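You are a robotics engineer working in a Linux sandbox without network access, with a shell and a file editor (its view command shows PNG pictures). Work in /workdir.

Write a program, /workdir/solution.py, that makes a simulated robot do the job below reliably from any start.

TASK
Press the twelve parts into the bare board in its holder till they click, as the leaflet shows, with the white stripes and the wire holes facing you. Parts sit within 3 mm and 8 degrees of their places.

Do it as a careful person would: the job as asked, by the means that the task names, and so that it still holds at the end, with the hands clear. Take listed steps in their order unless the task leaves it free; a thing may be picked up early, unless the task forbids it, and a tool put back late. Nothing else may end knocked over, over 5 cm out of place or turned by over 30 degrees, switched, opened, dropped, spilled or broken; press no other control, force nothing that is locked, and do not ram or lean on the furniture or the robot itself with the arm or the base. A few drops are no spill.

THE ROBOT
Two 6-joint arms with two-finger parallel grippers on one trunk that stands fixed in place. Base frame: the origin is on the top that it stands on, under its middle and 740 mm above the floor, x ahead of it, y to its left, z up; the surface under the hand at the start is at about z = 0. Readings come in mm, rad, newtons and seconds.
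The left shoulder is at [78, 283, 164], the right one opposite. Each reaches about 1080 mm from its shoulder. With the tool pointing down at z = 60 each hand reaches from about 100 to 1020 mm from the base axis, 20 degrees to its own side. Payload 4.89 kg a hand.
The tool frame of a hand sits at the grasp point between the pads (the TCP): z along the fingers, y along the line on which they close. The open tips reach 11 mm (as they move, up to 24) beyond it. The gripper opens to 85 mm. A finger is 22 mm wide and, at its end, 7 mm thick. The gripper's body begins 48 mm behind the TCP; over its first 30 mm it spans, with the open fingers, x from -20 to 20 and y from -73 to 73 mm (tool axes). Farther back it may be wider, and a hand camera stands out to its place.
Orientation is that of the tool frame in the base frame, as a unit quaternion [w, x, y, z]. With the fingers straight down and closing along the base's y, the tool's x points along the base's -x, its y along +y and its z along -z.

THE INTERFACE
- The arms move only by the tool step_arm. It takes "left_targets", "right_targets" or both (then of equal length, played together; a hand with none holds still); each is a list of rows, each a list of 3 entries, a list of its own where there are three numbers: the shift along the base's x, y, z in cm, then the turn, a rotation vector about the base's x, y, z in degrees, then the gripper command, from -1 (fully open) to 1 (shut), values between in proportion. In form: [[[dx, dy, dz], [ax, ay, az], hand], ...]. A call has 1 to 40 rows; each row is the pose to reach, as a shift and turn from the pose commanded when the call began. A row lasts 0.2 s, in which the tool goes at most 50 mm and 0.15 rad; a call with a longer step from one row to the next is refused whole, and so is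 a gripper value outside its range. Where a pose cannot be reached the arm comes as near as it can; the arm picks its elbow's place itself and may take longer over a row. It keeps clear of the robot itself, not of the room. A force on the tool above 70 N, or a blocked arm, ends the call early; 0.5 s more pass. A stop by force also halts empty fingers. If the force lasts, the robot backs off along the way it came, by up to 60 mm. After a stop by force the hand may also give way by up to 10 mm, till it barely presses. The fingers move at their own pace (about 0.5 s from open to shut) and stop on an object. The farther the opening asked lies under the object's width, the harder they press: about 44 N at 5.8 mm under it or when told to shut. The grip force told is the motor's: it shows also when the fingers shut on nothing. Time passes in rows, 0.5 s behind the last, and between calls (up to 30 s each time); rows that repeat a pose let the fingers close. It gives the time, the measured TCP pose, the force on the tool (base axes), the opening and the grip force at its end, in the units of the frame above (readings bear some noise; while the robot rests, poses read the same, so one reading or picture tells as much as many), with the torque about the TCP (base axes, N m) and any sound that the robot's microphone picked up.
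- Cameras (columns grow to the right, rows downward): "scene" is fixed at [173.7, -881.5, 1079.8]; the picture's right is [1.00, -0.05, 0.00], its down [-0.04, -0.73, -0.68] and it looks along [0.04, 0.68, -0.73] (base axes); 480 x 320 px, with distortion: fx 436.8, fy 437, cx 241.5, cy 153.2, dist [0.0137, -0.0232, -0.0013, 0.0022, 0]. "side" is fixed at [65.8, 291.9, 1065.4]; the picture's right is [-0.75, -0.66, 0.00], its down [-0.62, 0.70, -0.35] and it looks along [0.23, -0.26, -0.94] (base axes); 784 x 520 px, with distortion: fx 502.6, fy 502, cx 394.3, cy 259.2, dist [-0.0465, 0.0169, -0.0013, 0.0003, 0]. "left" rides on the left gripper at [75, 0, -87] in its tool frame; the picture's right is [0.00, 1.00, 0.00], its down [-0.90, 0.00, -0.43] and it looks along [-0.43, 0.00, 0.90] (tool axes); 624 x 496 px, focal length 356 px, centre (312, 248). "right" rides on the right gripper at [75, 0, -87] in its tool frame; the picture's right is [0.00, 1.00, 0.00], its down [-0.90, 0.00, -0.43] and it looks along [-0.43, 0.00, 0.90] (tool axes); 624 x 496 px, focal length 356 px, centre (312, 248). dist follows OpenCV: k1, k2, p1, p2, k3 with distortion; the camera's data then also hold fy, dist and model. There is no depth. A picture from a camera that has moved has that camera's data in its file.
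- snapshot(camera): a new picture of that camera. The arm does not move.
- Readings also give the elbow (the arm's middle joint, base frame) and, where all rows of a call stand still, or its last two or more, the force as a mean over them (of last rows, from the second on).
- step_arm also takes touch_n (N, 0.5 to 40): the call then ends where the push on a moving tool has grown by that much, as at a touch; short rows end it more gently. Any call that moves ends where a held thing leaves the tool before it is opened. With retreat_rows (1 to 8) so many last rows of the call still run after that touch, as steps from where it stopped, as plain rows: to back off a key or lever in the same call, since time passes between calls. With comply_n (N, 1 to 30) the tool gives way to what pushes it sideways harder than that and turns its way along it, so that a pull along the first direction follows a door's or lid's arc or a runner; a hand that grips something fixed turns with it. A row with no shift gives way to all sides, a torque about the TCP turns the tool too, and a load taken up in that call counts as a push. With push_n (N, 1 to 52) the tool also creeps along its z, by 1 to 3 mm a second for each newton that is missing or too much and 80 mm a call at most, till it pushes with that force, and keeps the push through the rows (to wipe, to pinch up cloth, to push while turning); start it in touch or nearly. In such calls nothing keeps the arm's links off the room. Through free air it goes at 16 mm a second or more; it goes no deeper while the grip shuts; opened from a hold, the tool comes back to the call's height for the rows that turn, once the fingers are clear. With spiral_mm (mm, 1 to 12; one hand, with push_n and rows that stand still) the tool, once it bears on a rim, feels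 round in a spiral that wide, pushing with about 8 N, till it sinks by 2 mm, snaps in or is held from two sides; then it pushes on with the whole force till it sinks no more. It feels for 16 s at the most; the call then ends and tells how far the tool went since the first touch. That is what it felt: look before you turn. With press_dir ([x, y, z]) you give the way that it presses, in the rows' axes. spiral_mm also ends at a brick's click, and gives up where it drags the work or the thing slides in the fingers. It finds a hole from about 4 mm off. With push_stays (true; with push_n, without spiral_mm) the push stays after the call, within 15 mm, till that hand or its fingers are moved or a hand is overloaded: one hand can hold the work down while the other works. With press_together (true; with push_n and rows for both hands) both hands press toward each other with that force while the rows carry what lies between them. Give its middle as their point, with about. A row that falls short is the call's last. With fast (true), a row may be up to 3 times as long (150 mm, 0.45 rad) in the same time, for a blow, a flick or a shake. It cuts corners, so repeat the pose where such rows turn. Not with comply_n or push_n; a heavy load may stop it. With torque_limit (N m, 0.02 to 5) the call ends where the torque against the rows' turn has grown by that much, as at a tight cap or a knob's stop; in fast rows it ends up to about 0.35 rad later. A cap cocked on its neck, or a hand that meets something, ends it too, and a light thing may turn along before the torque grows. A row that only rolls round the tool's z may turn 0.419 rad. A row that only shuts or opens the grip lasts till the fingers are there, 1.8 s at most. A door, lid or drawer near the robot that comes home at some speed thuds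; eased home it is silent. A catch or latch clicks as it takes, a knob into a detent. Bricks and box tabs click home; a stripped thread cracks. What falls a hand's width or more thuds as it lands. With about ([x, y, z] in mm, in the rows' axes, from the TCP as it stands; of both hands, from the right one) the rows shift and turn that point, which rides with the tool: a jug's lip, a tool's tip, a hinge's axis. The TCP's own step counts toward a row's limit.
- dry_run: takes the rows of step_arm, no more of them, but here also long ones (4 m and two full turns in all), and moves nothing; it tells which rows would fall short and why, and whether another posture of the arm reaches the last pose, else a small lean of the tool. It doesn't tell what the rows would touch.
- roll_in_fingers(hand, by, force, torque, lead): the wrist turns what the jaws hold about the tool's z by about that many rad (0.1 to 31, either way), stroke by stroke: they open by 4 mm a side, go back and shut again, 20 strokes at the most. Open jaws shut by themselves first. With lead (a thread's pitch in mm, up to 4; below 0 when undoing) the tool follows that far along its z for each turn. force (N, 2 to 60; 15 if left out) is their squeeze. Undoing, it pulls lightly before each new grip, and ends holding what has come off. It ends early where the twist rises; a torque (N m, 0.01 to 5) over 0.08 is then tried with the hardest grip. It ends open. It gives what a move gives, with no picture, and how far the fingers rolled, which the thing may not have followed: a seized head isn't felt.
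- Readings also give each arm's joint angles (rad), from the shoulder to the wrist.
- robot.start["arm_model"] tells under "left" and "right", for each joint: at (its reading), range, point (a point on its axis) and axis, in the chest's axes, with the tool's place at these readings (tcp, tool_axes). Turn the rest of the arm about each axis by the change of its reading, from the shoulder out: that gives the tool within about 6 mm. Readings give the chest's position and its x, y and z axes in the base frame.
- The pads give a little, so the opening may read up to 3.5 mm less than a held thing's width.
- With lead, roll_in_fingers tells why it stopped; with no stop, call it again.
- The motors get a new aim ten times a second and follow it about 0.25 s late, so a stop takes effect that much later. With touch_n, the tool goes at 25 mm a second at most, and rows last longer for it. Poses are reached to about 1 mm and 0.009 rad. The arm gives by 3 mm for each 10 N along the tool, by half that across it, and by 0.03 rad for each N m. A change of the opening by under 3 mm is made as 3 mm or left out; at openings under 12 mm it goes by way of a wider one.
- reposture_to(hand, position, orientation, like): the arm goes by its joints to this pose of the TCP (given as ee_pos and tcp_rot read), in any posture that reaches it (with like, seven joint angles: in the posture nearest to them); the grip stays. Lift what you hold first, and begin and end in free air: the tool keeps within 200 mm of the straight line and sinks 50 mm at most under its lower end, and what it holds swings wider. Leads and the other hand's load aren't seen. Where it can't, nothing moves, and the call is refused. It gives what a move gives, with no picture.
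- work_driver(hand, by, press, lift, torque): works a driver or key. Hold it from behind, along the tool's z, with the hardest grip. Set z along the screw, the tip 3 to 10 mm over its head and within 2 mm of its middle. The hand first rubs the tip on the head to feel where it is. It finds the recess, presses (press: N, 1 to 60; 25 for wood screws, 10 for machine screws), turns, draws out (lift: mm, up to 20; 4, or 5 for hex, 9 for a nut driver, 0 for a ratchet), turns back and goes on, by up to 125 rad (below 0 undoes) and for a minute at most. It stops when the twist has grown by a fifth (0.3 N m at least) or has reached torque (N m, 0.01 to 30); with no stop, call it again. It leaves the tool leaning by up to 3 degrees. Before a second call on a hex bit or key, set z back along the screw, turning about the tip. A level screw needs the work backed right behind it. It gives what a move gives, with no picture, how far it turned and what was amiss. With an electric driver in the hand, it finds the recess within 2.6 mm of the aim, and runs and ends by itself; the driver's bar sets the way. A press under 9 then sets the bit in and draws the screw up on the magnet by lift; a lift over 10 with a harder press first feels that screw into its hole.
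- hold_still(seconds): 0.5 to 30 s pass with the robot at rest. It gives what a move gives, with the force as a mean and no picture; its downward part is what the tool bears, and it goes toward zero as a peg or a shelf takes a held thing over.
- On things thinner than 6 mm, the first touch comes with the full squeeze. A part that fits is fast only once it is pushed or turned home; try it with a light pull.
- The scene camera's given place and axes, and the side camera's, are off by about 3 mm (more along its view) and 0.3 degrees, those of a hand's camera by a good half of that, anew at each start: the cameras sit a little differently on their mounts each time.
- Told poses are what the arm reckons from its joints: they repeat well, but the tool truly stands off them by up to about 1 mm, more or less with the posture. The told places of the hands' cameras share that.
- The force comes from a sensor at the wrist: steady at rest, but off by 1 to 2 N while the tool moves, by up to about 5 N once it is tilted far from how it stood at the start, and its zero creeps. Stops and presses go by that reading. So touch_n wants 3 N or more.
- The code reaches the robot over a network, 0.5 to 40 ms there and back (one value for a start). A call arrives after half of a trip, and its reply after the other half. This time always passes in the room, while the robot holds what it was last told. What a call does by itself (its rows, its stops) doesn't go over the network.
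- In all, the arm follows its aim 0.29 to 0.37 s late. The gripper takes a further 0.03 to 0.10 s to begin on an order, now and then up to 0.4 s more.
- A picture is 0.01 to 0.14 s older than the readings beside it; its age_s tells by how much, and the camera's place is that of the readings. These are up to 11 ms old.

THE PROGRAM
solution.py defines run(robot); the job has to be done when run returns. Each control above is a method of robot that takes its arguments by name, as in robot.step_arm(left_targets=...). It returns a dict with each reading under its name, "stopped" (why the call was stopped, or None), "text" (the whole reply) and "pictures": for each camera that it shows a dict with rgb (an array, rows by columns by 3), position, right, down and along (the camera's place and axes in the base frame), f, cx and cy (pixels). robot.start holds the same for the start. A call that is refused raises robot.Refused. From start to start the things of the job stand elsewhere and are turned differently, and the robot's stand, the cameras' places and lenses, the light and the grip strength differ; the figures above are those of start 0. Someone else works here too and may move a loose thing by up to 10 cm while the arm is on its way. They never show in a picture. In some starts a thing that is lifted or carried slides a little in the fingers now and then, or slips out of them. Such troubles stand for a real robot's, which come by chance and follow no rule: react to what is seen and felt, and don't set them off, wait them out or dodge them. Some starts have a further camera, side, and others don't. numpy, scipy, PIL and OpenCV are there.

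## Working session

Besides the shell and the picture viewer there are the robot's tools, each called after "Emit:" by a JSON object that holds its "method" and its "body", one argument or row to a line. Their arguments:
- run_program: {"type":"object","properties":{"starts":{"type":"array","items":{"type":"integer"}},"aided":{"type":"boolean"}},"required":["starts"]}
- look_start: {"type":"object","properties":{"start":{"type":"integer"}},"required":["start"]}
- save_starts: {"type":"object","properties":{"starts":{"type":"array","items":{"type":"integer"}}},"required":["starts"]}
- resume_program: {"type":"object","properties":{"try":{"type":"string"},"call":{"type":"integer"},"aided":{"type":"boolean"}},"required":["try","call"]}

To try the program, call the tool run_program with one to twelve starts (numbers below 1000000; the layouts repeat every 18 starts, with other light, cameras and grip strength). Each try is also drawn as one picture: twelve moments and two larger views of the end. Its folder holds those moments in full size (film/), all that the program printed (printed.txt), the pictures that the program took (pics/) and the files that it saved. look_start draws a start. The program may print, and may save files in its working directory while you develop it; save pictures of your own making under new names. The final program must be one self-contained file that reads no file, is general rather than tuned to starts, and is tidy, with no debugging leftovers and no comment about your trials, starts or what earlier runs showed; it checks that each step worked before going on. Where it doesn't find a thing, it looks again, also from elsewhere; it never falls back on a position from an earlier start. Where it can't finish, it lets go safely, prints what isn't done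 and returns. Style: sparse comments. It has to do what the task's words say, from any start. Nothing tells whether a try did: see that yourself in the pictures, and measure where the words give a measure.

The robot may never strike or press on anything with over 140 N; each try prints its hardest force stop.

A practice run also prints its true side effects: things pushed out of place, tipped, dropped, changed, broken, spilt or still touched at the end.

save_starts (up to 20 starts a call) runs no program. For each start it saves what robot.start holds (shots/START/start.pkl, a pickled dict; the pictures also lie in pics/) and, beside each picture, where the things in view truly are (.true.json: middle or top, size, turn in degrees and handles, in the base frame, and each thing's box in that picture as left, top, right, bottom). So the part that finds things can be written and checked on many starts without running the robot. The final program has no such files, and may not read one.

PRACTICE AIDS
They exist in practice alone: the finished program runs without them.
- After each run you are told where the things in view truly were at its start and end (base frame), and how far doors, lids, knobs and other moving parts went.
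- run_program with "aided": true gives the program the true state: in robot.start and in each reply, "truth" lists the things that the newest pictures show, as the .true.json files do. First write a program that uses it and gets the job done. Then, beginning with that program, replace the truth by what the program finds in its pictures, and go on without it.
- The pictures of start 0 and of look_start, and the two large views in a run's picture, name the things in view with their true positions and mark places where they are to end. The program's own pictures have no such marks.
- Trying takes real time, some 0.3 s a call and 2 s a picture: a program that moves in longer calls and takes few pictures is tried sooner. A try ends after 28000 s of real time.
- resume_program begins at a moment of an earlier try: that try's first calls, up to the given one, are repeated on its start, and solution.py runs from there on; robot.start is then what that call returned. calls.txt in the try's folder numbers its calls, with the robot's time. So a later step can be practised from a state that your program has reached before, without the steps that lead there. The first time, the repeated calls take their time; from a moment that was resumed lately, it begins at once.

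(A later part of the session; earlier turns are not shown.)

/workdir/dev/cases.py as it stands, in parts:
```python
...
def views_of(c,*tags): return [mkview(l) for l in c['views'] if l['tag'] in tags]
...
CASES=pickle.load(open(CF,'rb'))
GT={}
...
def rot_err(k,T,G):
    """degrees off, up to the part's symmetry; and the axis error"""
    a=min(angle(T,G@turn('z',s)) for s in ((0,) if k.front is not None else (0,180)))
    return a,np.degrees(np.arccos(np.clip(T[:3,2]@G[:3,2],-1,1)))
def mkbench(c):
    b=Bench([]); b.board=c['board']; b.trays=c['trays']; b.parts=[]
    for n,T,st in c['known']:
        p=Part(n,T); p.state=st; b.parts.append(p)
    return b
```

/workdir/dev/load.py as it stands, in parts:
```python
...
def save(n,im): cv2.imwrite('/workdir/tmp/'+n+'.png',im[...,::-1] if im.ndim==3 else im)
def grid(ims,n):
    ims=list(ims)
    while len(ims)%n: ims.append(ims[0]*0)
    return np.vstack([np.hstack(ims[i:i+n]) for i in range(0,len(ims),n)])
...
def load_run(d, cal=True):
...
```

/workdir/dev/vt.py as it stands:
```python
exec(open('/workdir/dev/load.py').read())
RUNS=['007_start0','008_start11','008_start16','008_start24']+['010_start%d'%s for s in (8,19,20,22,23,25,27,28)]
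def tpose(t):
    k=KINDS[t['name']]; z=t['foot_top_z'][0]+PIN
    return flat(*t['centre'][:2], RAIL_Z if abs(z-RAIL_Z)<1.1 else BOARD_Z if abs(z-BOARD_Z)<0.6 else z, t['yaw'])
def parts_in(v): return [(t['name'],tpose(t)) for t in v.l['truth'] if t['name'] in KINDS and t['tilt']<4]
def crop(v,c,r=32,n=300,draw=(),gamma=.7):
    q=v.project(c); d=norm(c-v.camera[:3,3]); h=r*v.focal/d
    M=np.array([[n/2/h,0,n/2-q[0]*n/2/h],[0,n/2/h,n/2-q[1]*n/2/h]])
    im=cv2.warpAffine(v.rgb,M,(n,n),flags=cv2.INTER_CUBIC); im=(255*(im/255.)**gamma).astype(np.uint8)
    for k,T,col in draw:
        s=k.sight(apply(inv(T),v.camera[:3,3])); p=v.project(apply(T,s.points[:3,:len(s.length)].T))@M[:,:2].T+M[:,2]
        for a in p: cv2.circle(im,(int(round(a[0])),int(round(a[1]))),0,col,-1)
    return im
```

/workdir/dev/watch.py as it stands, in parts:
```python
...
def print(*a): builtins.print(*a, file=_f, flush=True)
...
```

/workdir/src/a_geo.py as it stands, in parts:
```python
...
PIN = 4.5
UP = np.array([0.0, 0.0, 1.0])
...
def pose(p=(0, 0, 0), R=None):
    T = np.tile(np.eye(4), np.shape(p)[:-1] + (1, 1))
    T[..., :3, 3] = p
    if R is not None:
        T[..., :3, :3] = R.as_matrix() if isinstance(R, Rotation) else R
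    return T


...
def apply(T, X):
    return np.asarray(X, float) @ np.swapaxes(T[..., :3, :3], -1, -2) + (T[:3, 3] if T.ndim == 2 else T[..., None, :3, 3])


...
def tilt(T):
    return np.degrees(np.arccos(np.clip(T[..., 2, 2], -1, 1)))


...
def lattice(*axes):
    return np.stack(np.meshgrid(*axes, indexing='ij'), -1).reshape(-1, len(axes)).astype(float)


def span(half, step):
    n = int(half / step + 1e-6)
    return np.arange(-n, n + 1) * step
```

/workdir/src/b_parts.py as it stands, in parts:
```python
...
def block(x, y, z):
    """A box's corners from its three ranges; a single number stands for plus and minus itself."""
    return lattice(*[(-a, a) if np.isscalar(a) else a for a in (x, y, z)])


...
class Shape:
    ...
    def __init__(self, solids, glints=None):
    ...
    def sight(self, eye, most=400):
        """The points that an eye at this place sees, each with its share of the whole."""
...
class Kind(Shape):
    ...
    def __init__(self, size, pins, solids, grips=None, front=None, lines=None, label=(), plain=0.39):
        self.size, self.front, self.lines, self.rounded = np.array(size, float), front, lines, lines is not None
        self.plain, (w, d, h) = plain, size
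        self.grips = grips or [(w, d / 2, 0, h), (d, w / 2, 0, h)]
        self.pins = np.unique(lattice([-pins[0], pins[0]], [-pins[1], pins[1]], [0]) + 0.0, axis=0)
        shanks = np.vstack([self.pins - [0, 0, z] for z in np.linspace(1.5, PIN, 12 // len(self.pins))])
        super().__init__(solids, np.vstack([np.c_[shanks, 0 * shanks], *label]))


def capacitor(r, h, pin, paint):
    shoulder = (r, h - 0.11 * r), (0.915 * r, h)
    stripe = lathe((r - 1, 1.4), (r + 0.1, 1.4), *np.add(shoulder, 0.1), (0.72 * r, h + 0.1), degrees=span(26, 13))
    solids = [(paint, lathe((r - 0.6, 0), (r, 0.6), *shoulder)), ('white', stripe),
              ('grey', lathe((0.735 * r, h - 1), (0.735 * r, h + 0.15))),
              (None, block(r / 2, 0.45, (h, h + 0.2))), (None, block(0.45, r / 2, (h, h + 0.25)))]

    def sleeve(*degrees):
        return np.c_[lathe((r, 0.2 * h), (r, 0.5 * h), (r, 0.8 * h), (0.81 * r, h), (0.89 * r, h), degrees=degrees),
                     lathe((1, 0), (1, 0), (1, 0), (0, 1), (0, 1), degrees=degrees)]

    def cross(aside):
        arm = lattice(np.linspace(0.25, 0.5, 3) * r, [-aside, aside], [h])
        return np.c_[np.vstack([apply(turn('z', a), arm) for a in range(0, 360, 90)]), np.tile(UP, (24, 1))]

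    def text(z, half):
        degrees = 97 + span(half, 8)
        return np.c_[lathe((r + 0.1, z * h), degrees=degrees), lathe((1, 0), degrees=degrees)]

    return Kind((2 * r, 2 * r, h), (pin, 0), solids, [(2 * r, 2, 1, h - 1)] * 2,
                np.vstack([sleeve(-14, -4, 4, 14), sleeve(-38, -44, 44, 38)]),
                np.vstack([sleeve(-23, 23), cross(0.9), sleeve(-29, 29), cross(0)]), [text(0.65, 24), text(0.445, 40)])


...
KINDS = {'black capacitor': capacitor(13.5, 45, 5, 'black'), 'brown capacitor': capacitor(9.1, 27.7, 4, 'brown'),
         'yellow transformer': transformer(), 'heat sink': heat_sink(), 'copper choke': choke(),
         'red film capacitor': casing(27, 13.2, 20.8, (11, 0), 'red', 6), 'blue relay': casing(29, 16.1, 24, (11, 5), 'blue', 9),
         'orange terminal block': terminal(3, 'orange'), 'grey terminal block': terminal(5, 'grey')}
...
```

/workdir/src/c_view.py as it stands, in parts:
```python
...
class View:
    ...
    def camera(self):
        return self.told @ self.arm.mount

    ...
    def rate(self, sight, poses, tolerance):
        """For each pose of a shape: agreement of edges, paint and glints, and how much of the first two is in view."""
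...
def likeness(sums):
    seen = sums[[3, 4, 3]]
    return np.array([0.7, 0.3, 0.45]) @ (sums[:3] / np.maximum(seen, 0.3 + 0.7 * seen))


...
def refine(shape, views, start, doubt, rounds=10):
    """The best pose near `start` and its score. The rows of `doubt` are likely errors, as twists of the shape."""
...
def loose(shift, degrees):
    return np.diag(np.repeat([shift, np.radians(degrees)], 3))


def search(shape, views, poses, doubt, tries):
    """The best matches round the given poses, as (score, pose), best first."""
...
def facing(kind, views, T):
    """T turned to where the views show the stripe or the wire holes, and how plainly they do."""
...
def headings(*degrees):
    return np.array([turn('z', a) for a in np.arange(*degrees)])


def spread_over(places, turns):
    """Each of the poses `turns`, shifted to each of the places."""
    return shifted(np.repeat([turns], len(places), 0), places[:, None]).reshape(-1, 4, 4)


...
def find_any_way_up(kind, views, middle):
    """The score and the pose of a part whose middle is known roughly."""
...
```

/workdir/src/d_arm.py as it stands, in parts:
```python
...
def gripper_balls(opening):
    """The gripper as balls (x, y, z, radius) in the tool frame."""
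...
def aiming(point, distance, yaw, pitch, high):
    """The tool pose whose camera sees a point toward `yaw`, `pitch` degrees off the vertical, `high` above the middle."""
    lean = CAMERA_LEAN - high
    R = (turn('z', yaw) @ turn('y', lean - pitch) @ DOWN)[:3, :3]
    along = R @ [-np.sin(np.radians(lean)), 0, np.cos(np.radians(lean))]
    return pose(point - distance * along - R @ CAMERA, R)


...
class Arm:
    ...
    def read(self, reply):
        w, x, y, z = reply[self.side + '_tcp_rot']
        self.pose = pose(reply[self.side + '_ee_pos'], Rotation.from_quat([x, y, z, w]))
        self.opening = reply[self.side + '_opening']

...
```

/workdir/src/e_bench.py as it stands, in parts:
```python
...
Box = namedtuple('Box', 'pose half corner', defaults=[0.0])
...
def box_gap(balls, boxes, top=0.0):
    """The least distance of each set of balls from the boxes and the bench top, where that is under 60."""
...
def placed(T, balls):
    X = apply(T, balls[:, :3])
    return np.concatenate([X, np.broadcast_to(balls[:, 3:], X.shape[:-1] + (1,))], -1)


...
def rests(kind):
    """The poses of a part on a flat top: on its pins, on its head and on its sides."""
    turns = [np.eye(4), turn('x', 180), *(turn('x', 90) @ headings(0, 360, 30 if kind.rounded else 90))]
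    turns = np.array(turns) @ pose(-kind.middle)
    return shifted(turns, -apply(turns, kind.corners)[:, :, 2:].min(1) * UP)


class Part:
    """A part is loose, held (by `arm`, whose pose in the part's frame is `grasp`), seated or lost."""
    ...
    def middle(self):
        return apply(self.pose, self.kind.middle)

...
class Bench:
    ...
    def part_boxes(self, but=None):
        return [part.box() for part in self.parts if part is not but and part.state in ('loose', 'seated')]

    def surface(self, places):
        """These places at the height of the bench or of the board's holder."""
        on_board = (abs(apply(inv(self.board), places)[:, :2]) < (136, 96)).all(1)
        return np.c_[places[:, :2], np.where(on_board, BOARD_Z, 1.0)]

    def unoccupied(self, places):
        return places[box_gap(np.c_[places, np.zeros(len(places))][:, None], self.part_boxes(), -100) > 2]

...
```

```bash
cd /workdir; cat runs/014_start32/dev.txt | sed -n 12,110p | cut -c1-170; echo; echo; grep -v "^   pre\|^   hover" runs/014_start33/dev.txt | cut -c1-170 | head -90; cat runs/013_start101/printed.txt | head -20
```

```text
   pre s 0.56 d [-0.4 -0.1  0. ] a 0.1 err [-0.5  0.  -0.4] yaw -0.1 tilt -0.0 open 26.8
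   INJECT drop at [400.8 300.2 113.8]
dropped
trays ['[274 -184 0] yaw 68 tilt 0', '[358 461 0] yaw 91 tilt 0'] leaflet [584 246 0] yaw -84 tilt 0
   hunt black capacitor [[401.0, 300.0, 90.0]]
     tile ['0.47 [404. 372.  13.]', '0.47 [403. 371.  15.]', '0.46 [404. 371.  13.]']
     close 0.44 [387 371 6] yaw 96 tilt 91 views 3
stock 12 {} call 197 t 400
   STOCK black capacitor [387 371 6] yaw 96 tilt 91 err [99. 99. 99.] yaw 0.0 tilt 0.0
== black capacitor right w 27 lean 10>10 cost 3.1  call 200 t 416 cpu 2
   pre s 0.54 d [0.4 0.7 0. ] a 0.1 err [-1.1 -0.5 -0.4] yaw -0.0 tilt -0.0 open 26.8
   hover s 0.57 d [-0.7 -0.7  0.7] a 0.2 err [-1.1 -1.  -1.6] yaw 0.0 tilt 0.8
   press SNAP 4 [ 0.6 -0.3  1.2]
   seat True s 0.56 d [0.8 0.5 0. ] a 0.8 err [-0.1 -1.3 -0.4] yaw -0.2 tilt 0.0
there is no way to take a black capacitor
trays ['[274 -184 0] yaw 68 tilt 0', '[358 462 0] yaw 91 tilt 0'] leaflet [584 246 0] yaw -84 tilt 0
   hunt black capacitor [[407.0, 371.0, 6.0]]
     tile ['0.42 [405. 372.  11.]', '0.42 [403. 372.  10.]', '0.42 [401. 424.  18.]']
     close 0.42 [387 370 4] yaw 126 tilt 91 views 3
stock 12 {} call 273 t 574
   STOCK black capacitor [387 370 4] yaw 126 tilt 91 err [99. 99. 99.] yaw 0.0 tilt 0.0
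there is no way to take a black capacitor
trays ['[274 -183 0] yaw 68 tilt 0', '[358 461 0] yaw 91 tilt 0'] leaflet [584 245 0] yaw -84 tilt 0
   hunt black capacitor [[407.0, 370.0, 3.0]]
     tile ['0.42 [393. 424.  17.]', '0.41 [405. 372.  14.]', '0.40 [400. 423.  19.]']
     close 0.42 [386 423 16] yaw 81 tilt 88 views 3
stock 12 {} call 331 t 707
   STOCK black capacitor [386 423 16] yaw 81 tilt 88 err [99. 99. 99.] yaw 0.0 tilt 0.0
there is no way to take a black capacitor
trays ['[275 -183 -0] yaw 68 tilt 0', '[358 463 0] yaw 91 tilt 0'] leaflet [584 245 0] yaw -84 tilt 0
   hunt black capacitor [[406.0, 423.0, 17.0]]
     tile ['0.45 [397. 416.  17.]', '0.43 [406. 416.  15.]', '0.42 [405. 416.  14.]']
     close 0.34 [387 415 -0] yaw -95 tilt 89 views 3
     tile ['0.45 [407. 414.  14.]', '0.44 [407. 414.  11.]', '0.44 [406. 414.  15.]']
     close 0.41 [386 416 2] yaw 92 tilt 91 views 3
stock 12 {} call 406 t 880
   STOCK black capacitor [386 416 2] yaw 92 tilt 91 err [99. 99. 99.] yaw 0.0 tilt 0.0
there is no way to take a black capacitor
trays ['[274 -184 0] yaw 68 tilt 0', '[358 462 0] yaw 91 tilt 0'] leaflet [584 246 0] yaw -84 tilt 0
   hunt black capacitor [[406.0, 416.0, 2.0]]
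     tile ['0.46 [396. 417.  18.]', '0.44 [404. 417.  18.]', '0.44 [406. 417.  17.]']
     close 0.40 [385 422 25] yaw 84 tilt 88 views 3
stock 12 {} call 464 t 1011
   STOCK black capacitor [385 422 25] yaw 84 tilt 88 err [99. 99. 99.] yaw 0.0 tilt 0.0
there is no way to take a black capacitor
trays ['[274 -184 0] yaw 68 tilt 0', '[358 467 0] yaw 91 tilt 0'] leaflet [584 246 0] yaw -84 tilt 0
   hunt black capacitor [[406.0, 422.0, 25.0]]
     tile ['0.44 [406. 416.  16.]', '0.42 [396. 416.  18.]', '0.41 [400. 416.  18.]']
     close 0.43 [386 415 0] yaw 90 tilt 90 views 3
stock 12 {} call 522 t 1146
   STOCK black capacitor [386 415 0] yaw 90 tilt 90 err [99. 99. 99.] yaw 0.0 tilt 0.0
there is no way to take a black capacitor
trays ['[274 -185 0] yaw 67 tilt 0', '[358 461 0] yaw 91 tilt 0'] leaflet [584 246 0] yaw -84 tilt 0
   hunt black capacitor [[407.0, 415.0, 0.0]]
     tile ['0.46 [397. 417.  19.]', '0.45 [400. 417.  18.]', '0.41 [397. 417.  19.]']
     close 0.36 [387 415 -1] yaw -97 tilt 89 views 3
stock 12 {} call 580 t 1281
   STOCK black capacitor [387 415 -1] yaw -97 tilt 89 err [99. 99. 99.] yaw 0.0 tilt 0.0
there is no way to take a black capacitor
trays ['[274 -185 0] yaw 68 tilt 0', '[358 461 0] yaw 91 tilt 0'] leaflet [584 246 0] yaw -84 tilt 0
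   hunt black capacitor [[407.0, 415.0, -0.0]]
     tile ['0.47 [402. 417.  19.]', '0.43 [405. 417.  16.]', '0.43 [406. 417.  17.]']
     close 0.38 [386 426 13] yaw 92 tilt 90 views 3
stock 12 {} call 638 t 1405
   STOCK black capacitor [386 426 13] yaw 92 tilt 90 err [99. 99. 99.] yaw 0.0 tilt 0.0
there is no way to take a black capacitor
trays ['[274 -184 0] yaw 67 tilt 0', '[358 461 0] yaw 91 tilt 0'] leaflet [584 244 0] yaw -84 tilt 0
   hunt black capacitor [[406.0, 426.0, 13.0]]
     tile ['0.44 [401. 416.  18.]', '0.43 [397. 415.  18.]', '0.42 [397. 416.  18.]']
     close 0.38 [387 415 -0] yaw -94 tilt 89 views 3
stock 12 {} call 696 t 1525
   STOCK black capacitor [387 415 -0] yaw -94 tilt 89 err [99. 99. 99.] yaw 0.0 tilt 0.0
there is no way to take a black capacitor
trays ['[274 -184 0] yaw 68 tilt 0', '[358 461 0] yaw 91 tilt 0'] leaflet [584 246 0] yaw -84 tilt 0
   hunt black capacitor [[407.0, 415.0, -0.0]]
     tile ['0.46 [395. 417.  18.]', '0.44 [405. 417.  16.]', '0.41 [405. 417.  16.]']
     close 0.40 [386 427 17] yaw 87 tilt 88 views 3
stock 12 {} call 754 t 1646
   STOCK black capacitor [386 427 17] yaw 87 tilt 88 err [99. 99. 99.] yaw 0.0 tilt 0.0
there is no way to take a black capacitor
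trays ['[274 -184 0] yaw 68 tilt 0', '[358 461 0] yaw 91 tilt 0'] leaflet [584 246 0] yaw -84 tilt 0
   hunt black capacitor [[406.0, 427.0, 18.0]]
     tile ['0.46 [397. 415.  16.]', '0.45 [406. 416.  15.]', '0.41 [398. 415.  16.]']
     close 0.36 [387 415 0] yaw -97 tilt 90 views 3
     tile ['0.43 [400. 413.  29.]', '0.43 [407. 414.  12.]', '0.41 [407. 414.  13.]']
     close 0.25 [386 415 43] yaw -90 tilt 91 views 3
     tile ['0.42 [392. 414.  19.]', '0.42 [392. 414.  19.]', '0.41 [296. 526.  18.]']
     close 0.37 [371 423 23] yaw 92 tilt 90 views 3
stock 12 {} call 846 t 1839
   STOCK black capacitor [371 423 23] yaw 92 tilt 90 err [99. 99. 99.] yaw 0.0 tilt 0.0
Stopped: the black capacitor cannot be fitted. Not fitted: black capacitor, yellow transformer, heat sink, copper choke, red film capacitor, brown capacitor, brown capaci
END 1848.8 cpu 449.323877556


trays ['[259 359 0] yaw 86 tilt 0', '[326 -315 0] yaw 86 tilt 0'] leaflet [578 -56 0] yaw -81 tilt 0
board right [309.85  19.87] -89.99
board left [309.24  20.25] -89.92
stock 12 {} call 76 t 136
== black capacitor left w 27 lean 10>10 cost 2.6  call 77 t 136 cpu 3
   INJECT drop at [359.4 108.   98.8]
dropped
trays ['[260 358 0] yaw 85 tilt 0', '[326 -317 0] yaw 85 tilt 0'] leaflet [578 -56 0] yaw -81 tilt 0
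   hunt black capacitor [[357.0, 110.0, 79.0]]
     tile ['0.39 [325. 118.  41.]', '0.38 [331. 120.  40.]', '0.34 [331. 117.  43.]']
     close 0.42 [351 112 42] yaw 89 tilt 89 views 3
stock 12 {} call 150 t 284
   STOCK black capacitor [351 112 42] yaw 89 tilt 89 err [ 0.8 -0.   1.6] yaw 180.0 tilt 0.7
== black capacitor right w 27 lean 0>0 cost 3.2  call 153 t 300 cpu 2
the right hand did not reach its pose
   !! 163 326 ["stopped in row 18 (right hand): the force on the tool changed by as much as was asked; the commanded pose now lies on the row's line, as far along as the 
trays ['[260 358 0] yaw 85 tilt 0', '[326 -317 0] yaw 86 tilt 0'] leaflet [578 -56 0] yaw -81 tilt 0
   hunt black capacitor [[379.0, -367.0, 31.0], [330.0, 112.0, 42.0]]
     tile ['0.46 [ 387. -333.   13.]', '0.46 [ 386. -333.   15.]', '0.43 [ 386. -333.   14.]']
     close 0.33 [385 -354 16] yaw -4 tilt 91 views 3
     tile ['0.37 [325. 126.  51.]', '0.35 [330. 114.  40.]', '0.33 [331. 113.  42.]']
     close 0.38 [305 115 43] yaw -91 tilt 90 views 3
   hunt black capacitor [[379.0, -367.0, 31.0]]
     tile ['0.44 [ 387. -332.   12.]', '0.41 [ 386. -333.   15.]', '0.35 [ 387. -327.   15.]']
     close 0.40 [386 -354 14] yaw 1 tilt 89 views 3
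stock 12 {} call 261 t 531
   STOCK black capacitor [305 115 43] yaw -91 tilt 90 err [ 5.1 -0.3 -0.3] yaw -0.2 tilt -0.4
   STOCK black capacitor [386 -354 14] yaw 1 tilt 89 err [-1.8 -0.3  4. ] yaw 175.2 tilt 0.5
== black capacitor left w 27 lean 31>60 cost 30.9  call 264 t 544 cpu 0
the black capacitor is not where it was
trays ['[260 358 0] yaw 85 tilt 0', '[326 -317 0] yaw 86 tilt 0'] leaflet [578 -56 0] yaw -81 tilt 0
   hunt black capacitor [[326.0, 114.0, 43.0], [388.0, -334.0, 14.0]]
     tile ['0.40 [325. 121.  44.]', '0.39 [331. 114.  44.]', '0.34 [331. 114.  45.]']
     close 0.41 [351 113 42] yaw 89 tilt 89 views 3
   hunt black capacitor [[388.0, -334.0, 14.0]]
     tile ['0.44 [ 386. -329.   16.]', '0.42 [ 391. -248.   11.]', '0.41 [ 390. -252.   14.]']
     close 0.40 [389 -309 15] yaw 117 tilt 89 views 3
stock 12 {} call 352 t 722
   STOCK black capacitor [351 113 42] yaw 89 tilt 89 err [0.8 0.4 1.1] yaw 179.9 tilt 0.6
   STOCK black capacitor [389 -309 15] yaw 117 tilt 89 err [-1.2 -4.2  2.3] yaw 58.7 tilt 0.6
== black capacitor left w 27 lean 39>50 cost 26.0  call 355 t 736 cpu 0
the black capacitor is not where it was
trays ['[260 358 0] yaw 85 tilt 0', '[326 -317 0] yaw 86 tilt 0'] leaflet [578 -56 0] yaw -81 tilt 0
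   hunt black capacitor [[330.0, 114.0, 42.0], [387.0, -330.0, 16.0]]
     tile ['0.39 [325. 121.  44.]', '0.38 [331. 120.  45.]', '0.37 [329. 114.  42.]']
     close 0.41 [350 114 43] yaw 90 tilt 89 views 3
   hunt black capacitor [[387.0, -330.0, 16.0]]
     tile ['0.42 [ 391. -252.   12.]', '0.41 [ 392. -249.   11.]', '0.40 [ 390. -250.   15.]']
     close 0.40 [392 -262 -5] yaw 145 tilt 78 views 3
stock 12 {} call 441 t 908
   STOCK black capacitor [350 114 43] yaw 90 tilt 89 err [ 0.9 -0.   0.1] yaw 179.5 tilt 0.6
   STOCK black capacitor [392 -262 -5] yaw 145 tilt 78 err [99. 99. 99.] yaw 0.0 tilt 0.0
== black capacitor left w 27 lean 30>60 cost 25.2  call 444 t 920 cpu 0
the black capacitor is not where it was
trays ['[260 358 0] yaw 85 tilt 0', '[326 -315 0] yaw 86 tilt 0'] leaflet [578 -56 -0] yaw -81 tilt 0
   hunt black capacitor [[330.0, 114.0, 43.0], [394.0, -242.0, -1.0]]
     tile ['0.39 [325. 121.  44.]', '0.39 [331. 120.  45.]', '0.35 [331. 114.  45.]']
     close 0.38 [350 113 42] yaw 89 tilt 89 views 3
   hunt black capacitor [[394.0, -242.0, -1.0]]
     tile ['0.43 [ 387. -330.   11.]', '0.41 [ 386. -334.   13.]', '0.38 [ 294. -225.   17.]']
     close 0.41 [389 -309 16] yaw -0 tilt 90 views 3
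stock 12 {} call 530 t 1093
   STOCK black capacitor [350 113 42] yaw 89 tilt 89 err [0.9 0.5 0.8] yaw 179.7 tilt 1.1
   STOCK black capacitor [389 -309 16] yaw -0 tilt 90 err [-1.  -4.3  2.3] yaw 176.1 tilt 0.3
== black capacitor left w 27 lean 39>50 cost 25.7  call 533 t 1107 cpu 0
the black capacitor is not where it was
trays ['[260 358 0] yaw 85 tilt 0', '[326 -315 0] yaw 86 tilt 0'] leaflet [578 -56 -0] yaw -81 tilt 0
   hunt black capacitor [[330.0, 114.0, 42.0], [387.0, -330.0, 16.0]]
     tile ['0.39 [325. 121.  44.]', '0.38 [331. 120.  46.]', '0.34 [331. 114.  45.]']
     close 0.41 [351 114 43] yaw 89 tilt 89 views 3
   hunt black capacitor [[387.0, -330.0, 16.0]]
     tile ['0.46 [ 393. -246.    6.]', '0.43 [ 386. -333.   16.]', '0.42 [ 391. -252.   12.]']
     close 0.38 [389 -265 1] yaw 149 tilt 81 views 3
stock 12 {} call 619 t 1280
   STOCK black capacitor [351 114 43] yaw 89 tilt 89 err [ 0.7 -0.2  0.1] yaw 179.7 tilt 0.6
   STOCK black capacitor [389 -265 1] yaw 149 tilt 81 err [99. 99. 99.] yaw 0.0 tilt 0.0
== black capacitor left w 27 lean 30>60 cost 25.5  call 622 t 1294 cpu 0
the black capacitor is not where it was
trays ['[260 358 0] yaw 85 tilt 0', '[326 -317 0] yaw 86 tilt 0'] leaflet [578 -56 0] yaw -81 tilt 0
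   hunt black capacitor [[330.0, 114.0, 43.0], [391.0, -245.0, 4.0]]
     tile ['0.39 [331. 120.  44.]', '0.39 [325. 121.  43.]', '0.36 [331. 114.  44.]']
     close 0.39 [305 115 43] yaw -91 tilt 91 views 3
   hunt black capacitor [[391.0, -245.0, 4.0]]
     tile ['0.43 [ 387. -331.   12.]', '0.42 [ 386. -335.   13.]', '0.38 [ 391. -245.   13.]']
     close 0.32 [387 -310 17] yaw 176 tilt 89 views 3
     tile ['0.47 [ 392. -251.   17.]', '0.43 [ 385. -233.   14.]', '0.42 [ 385. -330.   18.]']
     close 0.41 [392 -265 6] yaw -17 tilt 92 views 3
stock 12 {} call 725 t 1488
   STOCK black capacitor [305 115 43] yaw -91 tilt 91 err [ 5.6 -0.4  0.2] yaw 0.3 tilt -1.3
   STOCK black capacitor [392 -265 6] yaw -17 tilt 92 err [99. 99. 99.] yaw 0.0 tilt 0.0
the black capacitor is not where it was
```

```bash
cd /workdir; export OMP_NUM_THREADS=1; python - <<'E'
import re
p='src/b_parts.py'; s=open(p).read()
old=s[s.index("        shanks = np.vstack("):s.index("def capacitor(")]
new='''        if label:
            shanks = np.vstack([self.pins - [0, 0, z] for z in np.linspace(1.5, PIN, 12 // len(self.pins))])
            super().__init__(solids, np.vstack([np.c_[shanks, 0 * shanks], *label]))
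        else:
            super().__init__(solids + [(None, block(0.6, 0.6, (-PIN, 0.5)) + pin) for pin in self.pins])


'''
s=s.replace(old,new); open(p,'w').write(s)
E
cat > tmp/e1.py <<'E'
exec(open('/workdir/dev/cases.py').read())
import sys
for i,c in list(enumerate(CASES))[int(sys.argv[1])::2]:
    k=KINDS[c['name']]; G=GT[i][1]; m=apply(G,k.middle); rng=np.random.default_rng(i); out=[]
    V=views_of(c,'close','side')
    s,T=find_any_way_up(k,V,m+rng.normal(size=3)*3)
    if k.front is not None:
        F,sure=facing(k,V,T)
    else: F,sure=T,0
    print(c['name'][:6],i,'%.2f d%.1f r%3.0f ax%3.0f | facing r%3.0f %.2f tilt %.0f'%(s,norm(apply(T,k.middle)-m),*rot_err(k,T,G),rot_err(k,F,G)[0],sure,tilt(G)))
E
(time (python tmp/e1.py 0 > tmp/o0 & python tmp/e1.py 1 > tmp/o1; wait)) 2>&1 | tail -3; sort tmp/o0 tmp/o1; python -c "
exec(open('/workdir/dev/cases.py').read())
from collections import Counter
print(Counter(tuple(v['tag'] for v in c['views']) for c in CASES))"; cat dev/collect.py
```

```text
real	5m22.121s
user	10m28.725s
sys	0m3.405s
black  15 0.55 d0.0 r  0 ax  0 | facing r  6 2.34 tilt 0
black  2 0.57 d0.1 r  3 ax  0 | facing r  9 0.26 tilt 90
black  22 0.58 d0.1 r  2 ax  0 | facing r  2 2.06 tilt 91
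black  23 0.62 d0.1 r  0 ax  0 | facing r  6 1.34 tilt 90
black  27 0.60 d0.0 r  1 ax  0 | facing r  5 2.00 tilt 0
black  3 0.60 d0.2 r  1 ax  1 | facing r  7 0.34 tilt 90
black  32 0.51 d0.2 r  1 ax  0 | facing r155 0.32 tilt 90
black  33 0.54 d0.2 r  2 ax  0 | facing r  5 0.03 tilt 90
black  41 0.48 d0.0 r  0 ax  0 | facing r  6 2.10 tilt 19
black  44 0.53 d0.0 r 23 ax  0 | facing r179 0.08 tilt 90
black  6 0.48 d0.2 r 24 ax  0 | facing r  6 0.27 tilt 80
black  8 0.68 d0.1 r  1 ax  0 | facing r  5 0.01 tilt 103
blue r 19 0.69 d0.1 r  0 ax  0 | facing r  0 0.00 tilt 90
blue r 28 0.69 d0.2 r  0 ax  0 | facing r  0 0.00 tilt 90
blue r 46 0.53 d0.0 r  1 ax  1 | facing r  1 0.00 tilt 178
blue r 7 0.72 d0.1 r  0 ax  0 | facing r  0 0.00 tilt 90
brown  1 0.57 d0.1 r  0 ax  0 | facing r  6 0.24 tilt 179
brown  13 0.58 d0.2 r  1 ax  1 | facing r 13 1.56 tilt 90
brown  14 0.58 d0.1 r  1 ax  0 | facing r161 0.33 tilt 90
brown  17 0.62 d0.1 r  1 ax  0 | facing r  6 1.37 tilt 91
brown  18 0.54 d0.2 r  1 ax  1 | facing r  5 0.69 tilt 92
brown  25 0.54 d0.1 r  1 ax  1 | facing r  6 0.36 tilt 91
brown  26 0.62 d0.1 r  1 ax  0 | facing r  5 0.34 tilt 90
brown  30 0.61 d0.1 r  0 ax  0 | facing r  6 1.12 tilt 88
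brown  31 0.59 d0.8 r  6 ax  4 | facing r 11 0.60 tilt 89
brown  39 0.65 d0.2 r  2 ax  1 | facing r139 0.20 tilt 92
brown  40 0.54 d0.3 r  2 ax  1 | facing r 10 0.39 tilt 89
brown  5 0.52 d0.2 r  2 ax  1 | facing r  2 0.30 tilt 90
copper 0 0.39 d0.1 r  0 ax  0 | facing r  0 0.00 tilt 94
copper 12 0.41 d0.3 r  1 ax  1 | facing r  1 0.00 tilt 95
copper 24 0.46 d0.1 r  0 ax  0 | facing r  0 0.00 tilt 94
copper 38 0.41 d0.1 r  1 ax  0 | facing r  1 0.00 tilt 79
copper 4 0.36 d0.0 r  0 ax  0 | facing r  0 0.00 tilt 89
grey t 10 0.48 d0.0 r  0 ax  0 | facing r  0 2.62 tilt 89
grey t 16 0.52 d0.1 r  0 ax  0 | facing r  0 2.49 tilt 71
grey t 29 0.53 d0.0 r  0 ax  0 | facing r  0 2.33 tilt 89
heat s 21 0.55 d0.0 r  0 ax  0 | facing r  0 0.00 tilt 90
heat s 34 0.49 d0.0 r  0 ax  0 | facing r  0 0.00 tilt 34
heat s 43 0.49 d0.0 r  0 ax  0 | facing r  0 0.00 tilt 77
heat s 9 0.52 d0.0 r  0 ax  0 | facing r  0 0.00 tilt 78
orange 11 0.54 d0.0 r  0 ax  0 | facing r  0 1.27 tilt 91
orange 20 0.60 d0.3 r177 ax  5 | facing r  5 2.77 tilt 91
orange 35 0.56 d0.0 r  0 ax  0 | facing r  0 2.12 tilt 90
orange 42 0.58 d0.1 r  0 ax  0 | facing r  0 0.79 tilt 90
red fi 37 0.60 d0.2 r  1 ax  1 | facing r  1 0.00 tilt 91
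red fi 45 0.69 d0.0 r  0 ax  0 | facing r  0 0.00 tilt 91
yellow 36 0.43 d0.0 r  0 ax  0 | facing r  0 0.00 tilt 164
Counter({('tile', 'tile', 'tile', 'close', 'close', 'close', 'side', 'side', 'side', 'side'): 47})
def _run(spy):
    job = Job(spy); bench = job.bench; rng = job.rng; job.survey(); job.take_stock(); case = [0]
    def spot(part):
        for _ in range(300):
            r = rng.random()
            if r < .55: p = apply(bench.trays[rng.integers(len(bench.trays))], [rng.uniform(-115, 115), rng.uniform(-85, 85), 0]); p[2] = 12
            elif r < .8: p = apply(bench.board, [rng.uniform(-120, 120), rng.uniform(-80, 70), 0])
            else: p = np.array([rng.uniform(170, 420), bench.board[1, 3] + rng.uniform(-450, 450), 0])
            if box_gap(np.r_[p[:2], p[2] + 25, 0][None, None], bench.part_boxes(but=part))[0] > 24 and box_gap(np.r_[p[:2], 100, 0][None, None], bench.boxes())[0] > 45: return bench.surface(p[None])[0] + 11 * UP * (r < .55)
    def drop(part):
        arm = part.arm; job.pull(part, 10)
        for _ in range(60):
            p = spot(part); now = arm.pose @ inv(part.grasp)
            R = (turn('z', rng.uniform(-80, 80)) @ twist(np.r_[0, 0, 0, rng.normal(size=2) * .2, 0]) @ now)[:3, :3]
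            T = pose(p + UP * rng.uniform(42, 65), R) @ pose(-part.kind.middle); G = T @ part.grasp
            if bench.arm_room(arm, G[None])[0] > 10 and bench.hand_room(G[None], np.array([part.width]), bench.boxes(but=part))[0] > 5:
                path = bench.route(arm, arm.pose, G, part.width, part)
                if path and arm.can_follow(path[::len(path) // 20 + 1] + [G], 0): break
        else: raise Trouble('no spot')
        arm.follow(path); arm.grip(part.width + 14); job.rise(arm); part.state = 'lost'
        hint = bench.surface(p[None])[0]; case[0] += 1
        job.tagged('tile', job.look_round, hint + 10 * UP, 270, (0, 110, -110), 15, name=part.name, case=case[0], hint=hint)
        others = [q.middle for q in bench.parts if q is not part]
        t = [t for l in spy.log[-3:] for t in l['truth'] if t['name'] == part.name and min(norm(t['centre'] - o) for o in others) > 9]
        if not t: print('gone', part.name); return None
        t = t[-1]; c = np.array(t['centre']); known = [(q.name, q.pose, q.state) for q in bench.parts if q is not part]
        print('case', case[0], t, 'hint', hint)
        part.pose = pose(c) @ turn('z', t['yaw']) @ turn('x', t['tilt']) @ pose((0, 0, -(part.kind.size[2] - PIN) / 2)); part.state = 'loose'
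        extra = dict(name=part.name, case=case[0], hint=hint, true=t, known=known, trays=bench.trays)
        job.tagged('close', job.look_round, c + rng.normal(size=3) * 3, 185, **extra)
        a = (t['yaw'] + 45) % 90 - 45
        job.tagged('side', job.look_round, c, 170, a + np.array([90, 0, -90, -180]), 50, **extra)
        return t
    names = [n for n, _, _ in SITES]; order = [names[i] for i in (4, 6, 0, 1, 7, 10, 11, 2, 3, 5, 8)]
    order = order[:3] + list(rng.permutation(order[3:]))
    for name, x, y in [SITES[i] for i in (2, 5)] if rng.random() < .5 else []:
        job.fit(name, x, y); order.remove(name)
    fresh = list(bench.parts)
    for name in order:
        part = [p for p in fresh if p.name == name and p.state == 'loose'][0]; fresh.remove(part)
        for again in range(3 if 'black' in name else 2 if 'brown' in name else 1):
            try:
                plans = [p for p in bench.plans(part, part.pose, [part.pose]) if job.workable(part, p)][:1] if False else None
                plan = next((p for p in bench.plans(part, part.pose, [part.pose])[:4] if job.workable(part, p)), None)
                if plan is None: print('no plan', name); break
                arm = part.arm
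                if again:
                    take = part.pose @ part.grasp; job.travel(arm, take @ BACK, part.width + SLACK); arm.follow(line(arm.pose, take, 12), touch_n=9); arm.grip(0); part.state = 'held'
                    if not part.is_held(): raise Trouble('missed')
                else: job.take(part)
                t = drop(part)
                if t is None or abs(t['tilt'] - 90) > 6: break
            except Trouble as e:
                print('trouble', e); part.arm.grip(part.width + 12); job.rise(part.arm); part.state = 'lost'; break
```

```bash
cd /workdir; export OMP_NUM_THREADS=1; cat > tmp/e3.py <<'E'
exec(open('/workdir/dev/cases.py').read())
import sys
def bears(b,part):
    boxes=[Box(b.board @ pose((0, 0, -15)), (125, 85, 15))]+b.part_boxes()
    gap=box_gap(np.c_[apply(part.pose,part.kind.corners),np.zeros(len(part.kind.corners))][None],boxes)[0]
    return gap, len(b.unoccupied(part.middle[None]))
for i,c in list(enumerate(CASES))[int(sys.argv[1])::2]:
    kind=KINDS[c['name']]; G=GT[i][1]; m=apply(G,kind.middle); b=mkbench(c); V=views_of(c,'tile'); tile=c['hint']; t0=time.time()
    turns = (headings(0, 360, 20)[:, None] @ rests(kind)[np.r_[:2, 2:len(rests(kind)):1 + kind.rounded]]).reshape(-1, 4, 4)
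    places = b.surface(tile + lattice(span(100, 5), span(100, 5), [0]))
    places = b.unoccupied(places + 10 * UP) - 8 * UP
    r=search(kind, V, spread_over(places, turns), loose(3, 9), 8)
    out=[]
    for s,T in r:
        p=Part(c['name'],T); g,u=bears(b,p); out.append((s,norm(p.middle-m),g,u))
    tr=[o for o in out if o[1]<12]; fa=[o for o in out if o[1]>=25]
    print(c['name'][:6],i,'off %.0f'%norm((m-tile)[:2]),'gap %.0f'%bears(b,Part(c['name'],G))[0],'true',*['%.2f d%.0f g%.0f u%d'%o for o in tr[:1]],'| false',*['%.2f d%.0f g%.0f u%d'%o for o in fa[:1]],'t%.0f'%(time.time()-t0))
E
(time (python tmp/e3.py 0 > tmp/o0 & python tmp/e3.py 1 > tmp/o1; wait)) 2>&1 | tail -3; sort tmp/o0 tmp/o1
```

```text
real	1m5.468s
user	2m8.896s
sys	0m0.941s
black  15 off 12 gap -5 true 0.47 d1 g-5 u1 | false t3
black  2 off 36 gap 4 true 0.60 d1 g2 u1 | false t4
black  22 off 112 gap 4 true 0.48 d2 g1 u1 | false 0.41 d215 g-5 u1 t3
black  23 off 63 gap 0 true 0.62 d1 g1 u1 | false t3
black  27 off 17 gap -5 true 0.54 d0 g-5 u1 | false t2
black  3 off 14 gap -1 true 0.63 d2 g-3 u1 | false t3
black  32 off 16 gap -1 true 0.57 d1 g-2 u1 | false t3
black  33 off 42 gap 1 true 0.75 d2 g-0 u1 | false 0.53 d40 g-2 u1 t3
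black  41 off 8 gap -0 true | false 0.40 d108 g-4 u1 t3
black  44 off 44 gap 4 true 0.65 d3 g2 u1 | false 0.41 d36 g-2 u1 t3
black  6 off 61 gap -1 true 0.56 d3 g-1 u1 | false t3
black  8 off 41 gap -0 true 0.70 d1 g-0 u1 | false t3
blue r 19 off 80 gap -1 true 0.69 d1 g-2 u1 | false t2
blue r 28 off 56 gap -2 true 0.81 d2 g-4 u1 | false t2
blue r 46 off 66 gap -1 true 0.51 d1 g-2 u1 | false t2
blue r 7 off 33 gap -0 true 0.78 d2 g-3 u1 | false t2
brown  1 off 44 gap -0 true 0.54 d2 g-2 u1 | false t4
brown  13 off 16 gap -1 true 0.67 d1 g-2 u1 | false 0.47 d76 g-2 u1 t3
brown  14 off 36 gap 3 true 0.72 d1 g3 u1 | false t3
brown  17 off 24 gap 0 true 0.72 d2 g-3 u1 | false t3
brown  18 off 47 gap -1 true 0.62 d0 g-2 u1 | false 0.42 d64 g-6 u1 t3
brown  25 off 21 gap -2 true 0.64 d2 g-3 u1 | false 0.49 d153 g-8 u1 t3
brown  26 off 46 gap 0 true 0.69 d3 g-3 u1 | false t3
brown  30 off 24 gap -0 true 0.70 d1 g-2 u1 | false 0.50 d126 g-4 u1 t3
brown  31 off 47 gap -0 true 0.68 d5 g-4 u1 | false t3
brown  39 off 161 gap -1 true | false 0.50 d177 g-12 u1 t3
brown  40 off 106 gap -1 true 0.51 d3 g-6 u1 | false t3
brown  5 off 19 gap 3 true 0.63 d1 g2 u1 | false t3
copper 0 off 46 gap -2 true 0.38 d11 g-2 u1 | false 0.38 d101 g-1 u1 t3
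copper 12 off 43 gap -3 true 0.50 d1 g-2 u1 | false 0.39 d58 g-1 u1 t2
copper 24 off 158 gap -1 true | false 0.42 d260 g0 u1 t2
copper 38 off 168 gap 1 true | false 0.42 d200 g-1 u1 t2
copper 4 off 97 gap 0 true 0.46 d1 g-0 u1 | false 0.45 d149 g-0 u1 t3
grey t 10 off 88 gap -1 true 0.50 d1 g-2 u1 | false 0.42 d145 g-2 u1 t3
grey t 16 off 71 gap -0 true 0.52 d5 g3 u1 | false 0.46 d53 g-2 u1 t2
grey t 29 off 54 gap -1 true 0.57 d1 g-1 u1 | false 0.37 d58 g1 u1 t3
heat s 21 off 41 gap -0 true 0.54 d2 g-3 u1 | false 0.45 d30 g1 u1 t2
heat s 34 off 22 gap 0 true 0.44 d11 g3 u1 | false 0.49 d124 g-2 u1 t3
heat s 43 off 37 gap 0 true 0.49 d5 g-3 u1 | false 0.42 d27 g1 u1 t2
heat s 9 off 179 gap 4 true | false 0.43 d280 g-1 u1 t2
orange 11 off 24 gap -1 true 0.61 d0 g-1 u1 | false t3
orange 20 off 76 gap -1 true 0.57 d1 g-3 u1 | false t3
orange 35 off 29 gap 1 true 0.64 d1 g1 u1 | false t3
orange 42 off 50 gap -1 true 0.64 d1 g-2 u1 | false t2
red fi 37 off 22 gap -1 true 0.63 d2 g-2 u1 | false t3
red fi 45 off 152 gap -0 true | false 0.40 d237 g-9 u1 t2
yellow 36 off 66 gap -1 true 0.43 d3 g-4 u1 | false t3
```

```bash
cd /workdir; export OMP_NUM_THREADS=1; cat > tmp/e2.py <<'E'
exec(open('/workdir/dev/cases.py').read())
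import sys
res=[]
for i,c in list(enumerate(CASES))[int(sys.argv[1])::2]:
    b=mkbench(c); b.parts.append(Part(c['name'],GT[i][1])); m=b.parts[-1].middle; V=views_of(c,'close','side')
    for j,name in enumerate(KINDS):
        if (i//2+j)%2: continue
        k=KINDS[name]
        turns = (headings(0, 360, 20)[:, None] @ rests(k)[np.r_[:2, 2:len(rests(k)):1 + k.rounded]]).reshape(-1, 4, 4)
        places=b.surface(m+lattice(span(70,5),span(70,5),[0])); places=b.unoccupied(places+10*UP)-8*UP
        r=search(k,V[:3],spread_over(places,turns),loose(3,9),3)
        s,T=max((refine(k,V,T,loose(1.5,4)) for _,T in r),key=lambda x:x[0])
        p=Part(name,T); X=np.c_[apply(T,k.corners),np.zeros(len(k.corners))][None]
        gap=box_gap(X,[Box(b.board @ pose((0, 0, -15)), (125, 85, 15))]+b.part_boxes())[0]
        sums=sum(v.rate(k.sight(apply(inv(T), v.camera[:3, 3])), T[None], 0) for v in V)[:,0]
        near=min(b.parts,key=lambda q:norm(q.middle-p.middle))
        res.append((i,name,r[0][0],s,T,gap,len(b.unoccupied(p.middle[None])),sums,near.name,norm(near.middle-p.middle)))
pickle.dump(res,open('tmp/f%s.pkl'%sys.argv[1],'wb'))
E
(time (python tmp/e2.py 0 > tmp/o0 & python tmp/e2.py 1 > tmp/o1; wait)) 2>&1 | tail -3; cat > tmp/e4.py <<'E'
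exec(open('/workdir/dev/cases.py').read())
R=pickle.load(open('tmp/f0.pkl','rb'))+pickle.load(open('tmp/f1.pkl','rb'))
def parts(s): return 'e%.2f p%.2f g%.2f'%(s[0]/s[3],s[1]/s[4],s[2]/s[3])
for name,k in KINDS.items():
    g=sorted([r for r in R if r[1]==name and r[6] and r[5]>-6.5],key=lambda r:-r[3])
    print(name,len(g))
    print('   false',' | '.join('%d: %.2f %s gap%.0f %s%.0f'%(r[0],r[3],parts(r[7]),r[5],r[8][:3],r[9]) for r in g[:3]))
    out=[]
    for i,c in enumerate(CASES):
        if c['name']==name:
            V=views_of(c,'close','side'); T=GT[i][1]; sums=sum(v.rate(k.sight(apply(inv(T), v.camera[:3, 3])), T[None], 0) for v in V); out.append((likeness(sums)[0],parts(sums[:,0])))
    print('   true',' | '.join('%.2f %s'%o for o in sorted(out)[:3]))
E
python tmp/e4.py
```

```text
real	4m48.556s
user	9m19.505s
sys	0m1.699s
black capacitor 16
   false 45: 0.30 e0.17 p0.20 g0.27 gap8 red79 | 17: 0.27 e0.19 p0.42 g0.03 gap-6 bro103 | 37: 0.24 e0.15 p0.44 g-0.01 gap-4 yel46
   true 0.46 e0.28 p0.56 g0.21 | 0.48 e0.39 p0.62 g0.05 | 0.51 e0.35 p0.66 g0.15
brown capacitor 14
   false 6: 0.63 e0.31 p0.75 g0.41 gap3 bro29 | 46: 0.46 e0.34 p0.63 g0.07 gap-5 bro14 | 42: 0.43 e0.33 p0.67 g-0.00 gap-5 bro13
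   true 0.52 e0.35 p0.70 g0.15 | 0.53 e0.33 p0.74 g0.16 | 0.54 e0.40 p0.82 g0.02
yellow transformer 11
   false 28: 0.18 e0.18 p0.19 g0.00 gap-5 blu83 | 37: 0.16 e0.09 p0.33 g0.00 gap0 ora53 | 9: 0.16 e0.13 p0.21 g0.00 gap-5 hea32
   true 0.43 e0.36 p0.61 g0.00
heat sink 19
   false 22: 0.33 e0.15 p0.76 g0.00 gap1 bla67 | 26: 0.29 e0.15 p0.62 g0.00 gap-5 bro79 | 38: 0.29 e0.12 p0.68 g0.00 gap2 red37
   true 0.49 e0.38 p0.73 g0.00 | 0.49 e0.35 p0.83 g0.00 | 0.52 e0.42 p0.77 g0.00
copper choke 23
   false 37: 0.26 e0.08 p0.67 g0.00 gap-5 red59 | 36: 0.26 e0.09 p0.64 g0.00 gap1 yel59 | 8: 0.25 e0.10 p0.62 g0.00 gap-2 blu78
   true 0.36 e0.22 p0.71 g0.00 | 0.39 e0.23 p0.78 g0.00 | 0.40 e0.24 p0.76 g0.00
red film capacitor 14
   false 6: 0.35 e0.20 p0.41 g0.19 gap-5 bro34 | 34: 0.23 e0.22 p0.00 g0.18 gap-6 bro47 | 31: 0.22 e0.14 p0.00 g0.26 gap-6 bro54
   true 0.60 e0.45 p0.88 g0.04 | 0.69 e0.50 p0.93 g0.14
blue relay 21
   false 41: 0.18 e0.20 p0.00 g0.10 gap-4 bla65 | 32: 0.18 e0.14 p0.00 g0.19 gap-2 bro24 | 17: 0.17 e0.18 p0.04 g0.07 gap5 bro91
   true 0.53 e0.45 p0.86 g-0.09 | 0.69 e0.50 p0.95 g0.11 | 0.69 e0.51 p0.91 g0.12
orange terminal block 18
   false 19: 0.15 e0.21 p0.00 g0.00 gap-5 cop39 | 22: 0.14 e0.19 p0.02 g0.00 gap0 bla66 | 35: 0.12 e0.17 p0.00 g0.00 gap-5 ora60
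   true 0.54 e0.41 p0.83 g0.00 | 0.56 e0.44 p0.84 g0.00 | 0.58 e0.46 p0.86 g0.00
grey terminal block 23
   false 9: 0.41 e0.20 p0.90 g0.00 gap-0 bro50 | 17: 0.41 e0.22 p0.84 g0.00 gap-1 bro82 | 41: 0.41 e0.18 p0.92 g0.00 gap-2 bla77
   true 0.49 e0.28 p0.96 g0.00 | 0.52 e0.37 p0.87 g0.00 | 0.53 e0.37 p0.90 g0.00
```

```bash
cd /workdir; export OMP_NUM_THREADS=1; cat > tmp/v1.py <<'E'
exec(open('/workdir/dev/vt.py').read())
V=load_run('010_start22'); O=[v for v in V if v.tag=='tray']; P=[v for v in V if v.tag=='pre']
save('a',grid([cv2.resize((255*(v.rgb/255.)**.6).astype(np.uint8),None,fx=1.1,fy=1.1) for v in (O[0],P[-1])],2))
for p in (0,12,25,38,50):
    for d in (170,185):
        T=aiming(np.array([0,0,10.]),d,0,p,9); b=placed(T,gripper_balls(85)); print(p,d,(b[:,2]-b[:,3]).min().round(),end=' | ')
E
python tmp/v1.py
```

```text
0 170 62.0 | 0 185 77.0 | 12 170 72.0 | 12 185 87.0 | 25 170 77.0 | 25 185 90.0 | 38 170 77.0 | 38 185 89.0 | 50 170 74.0 | 50 185 84.0 | 
```

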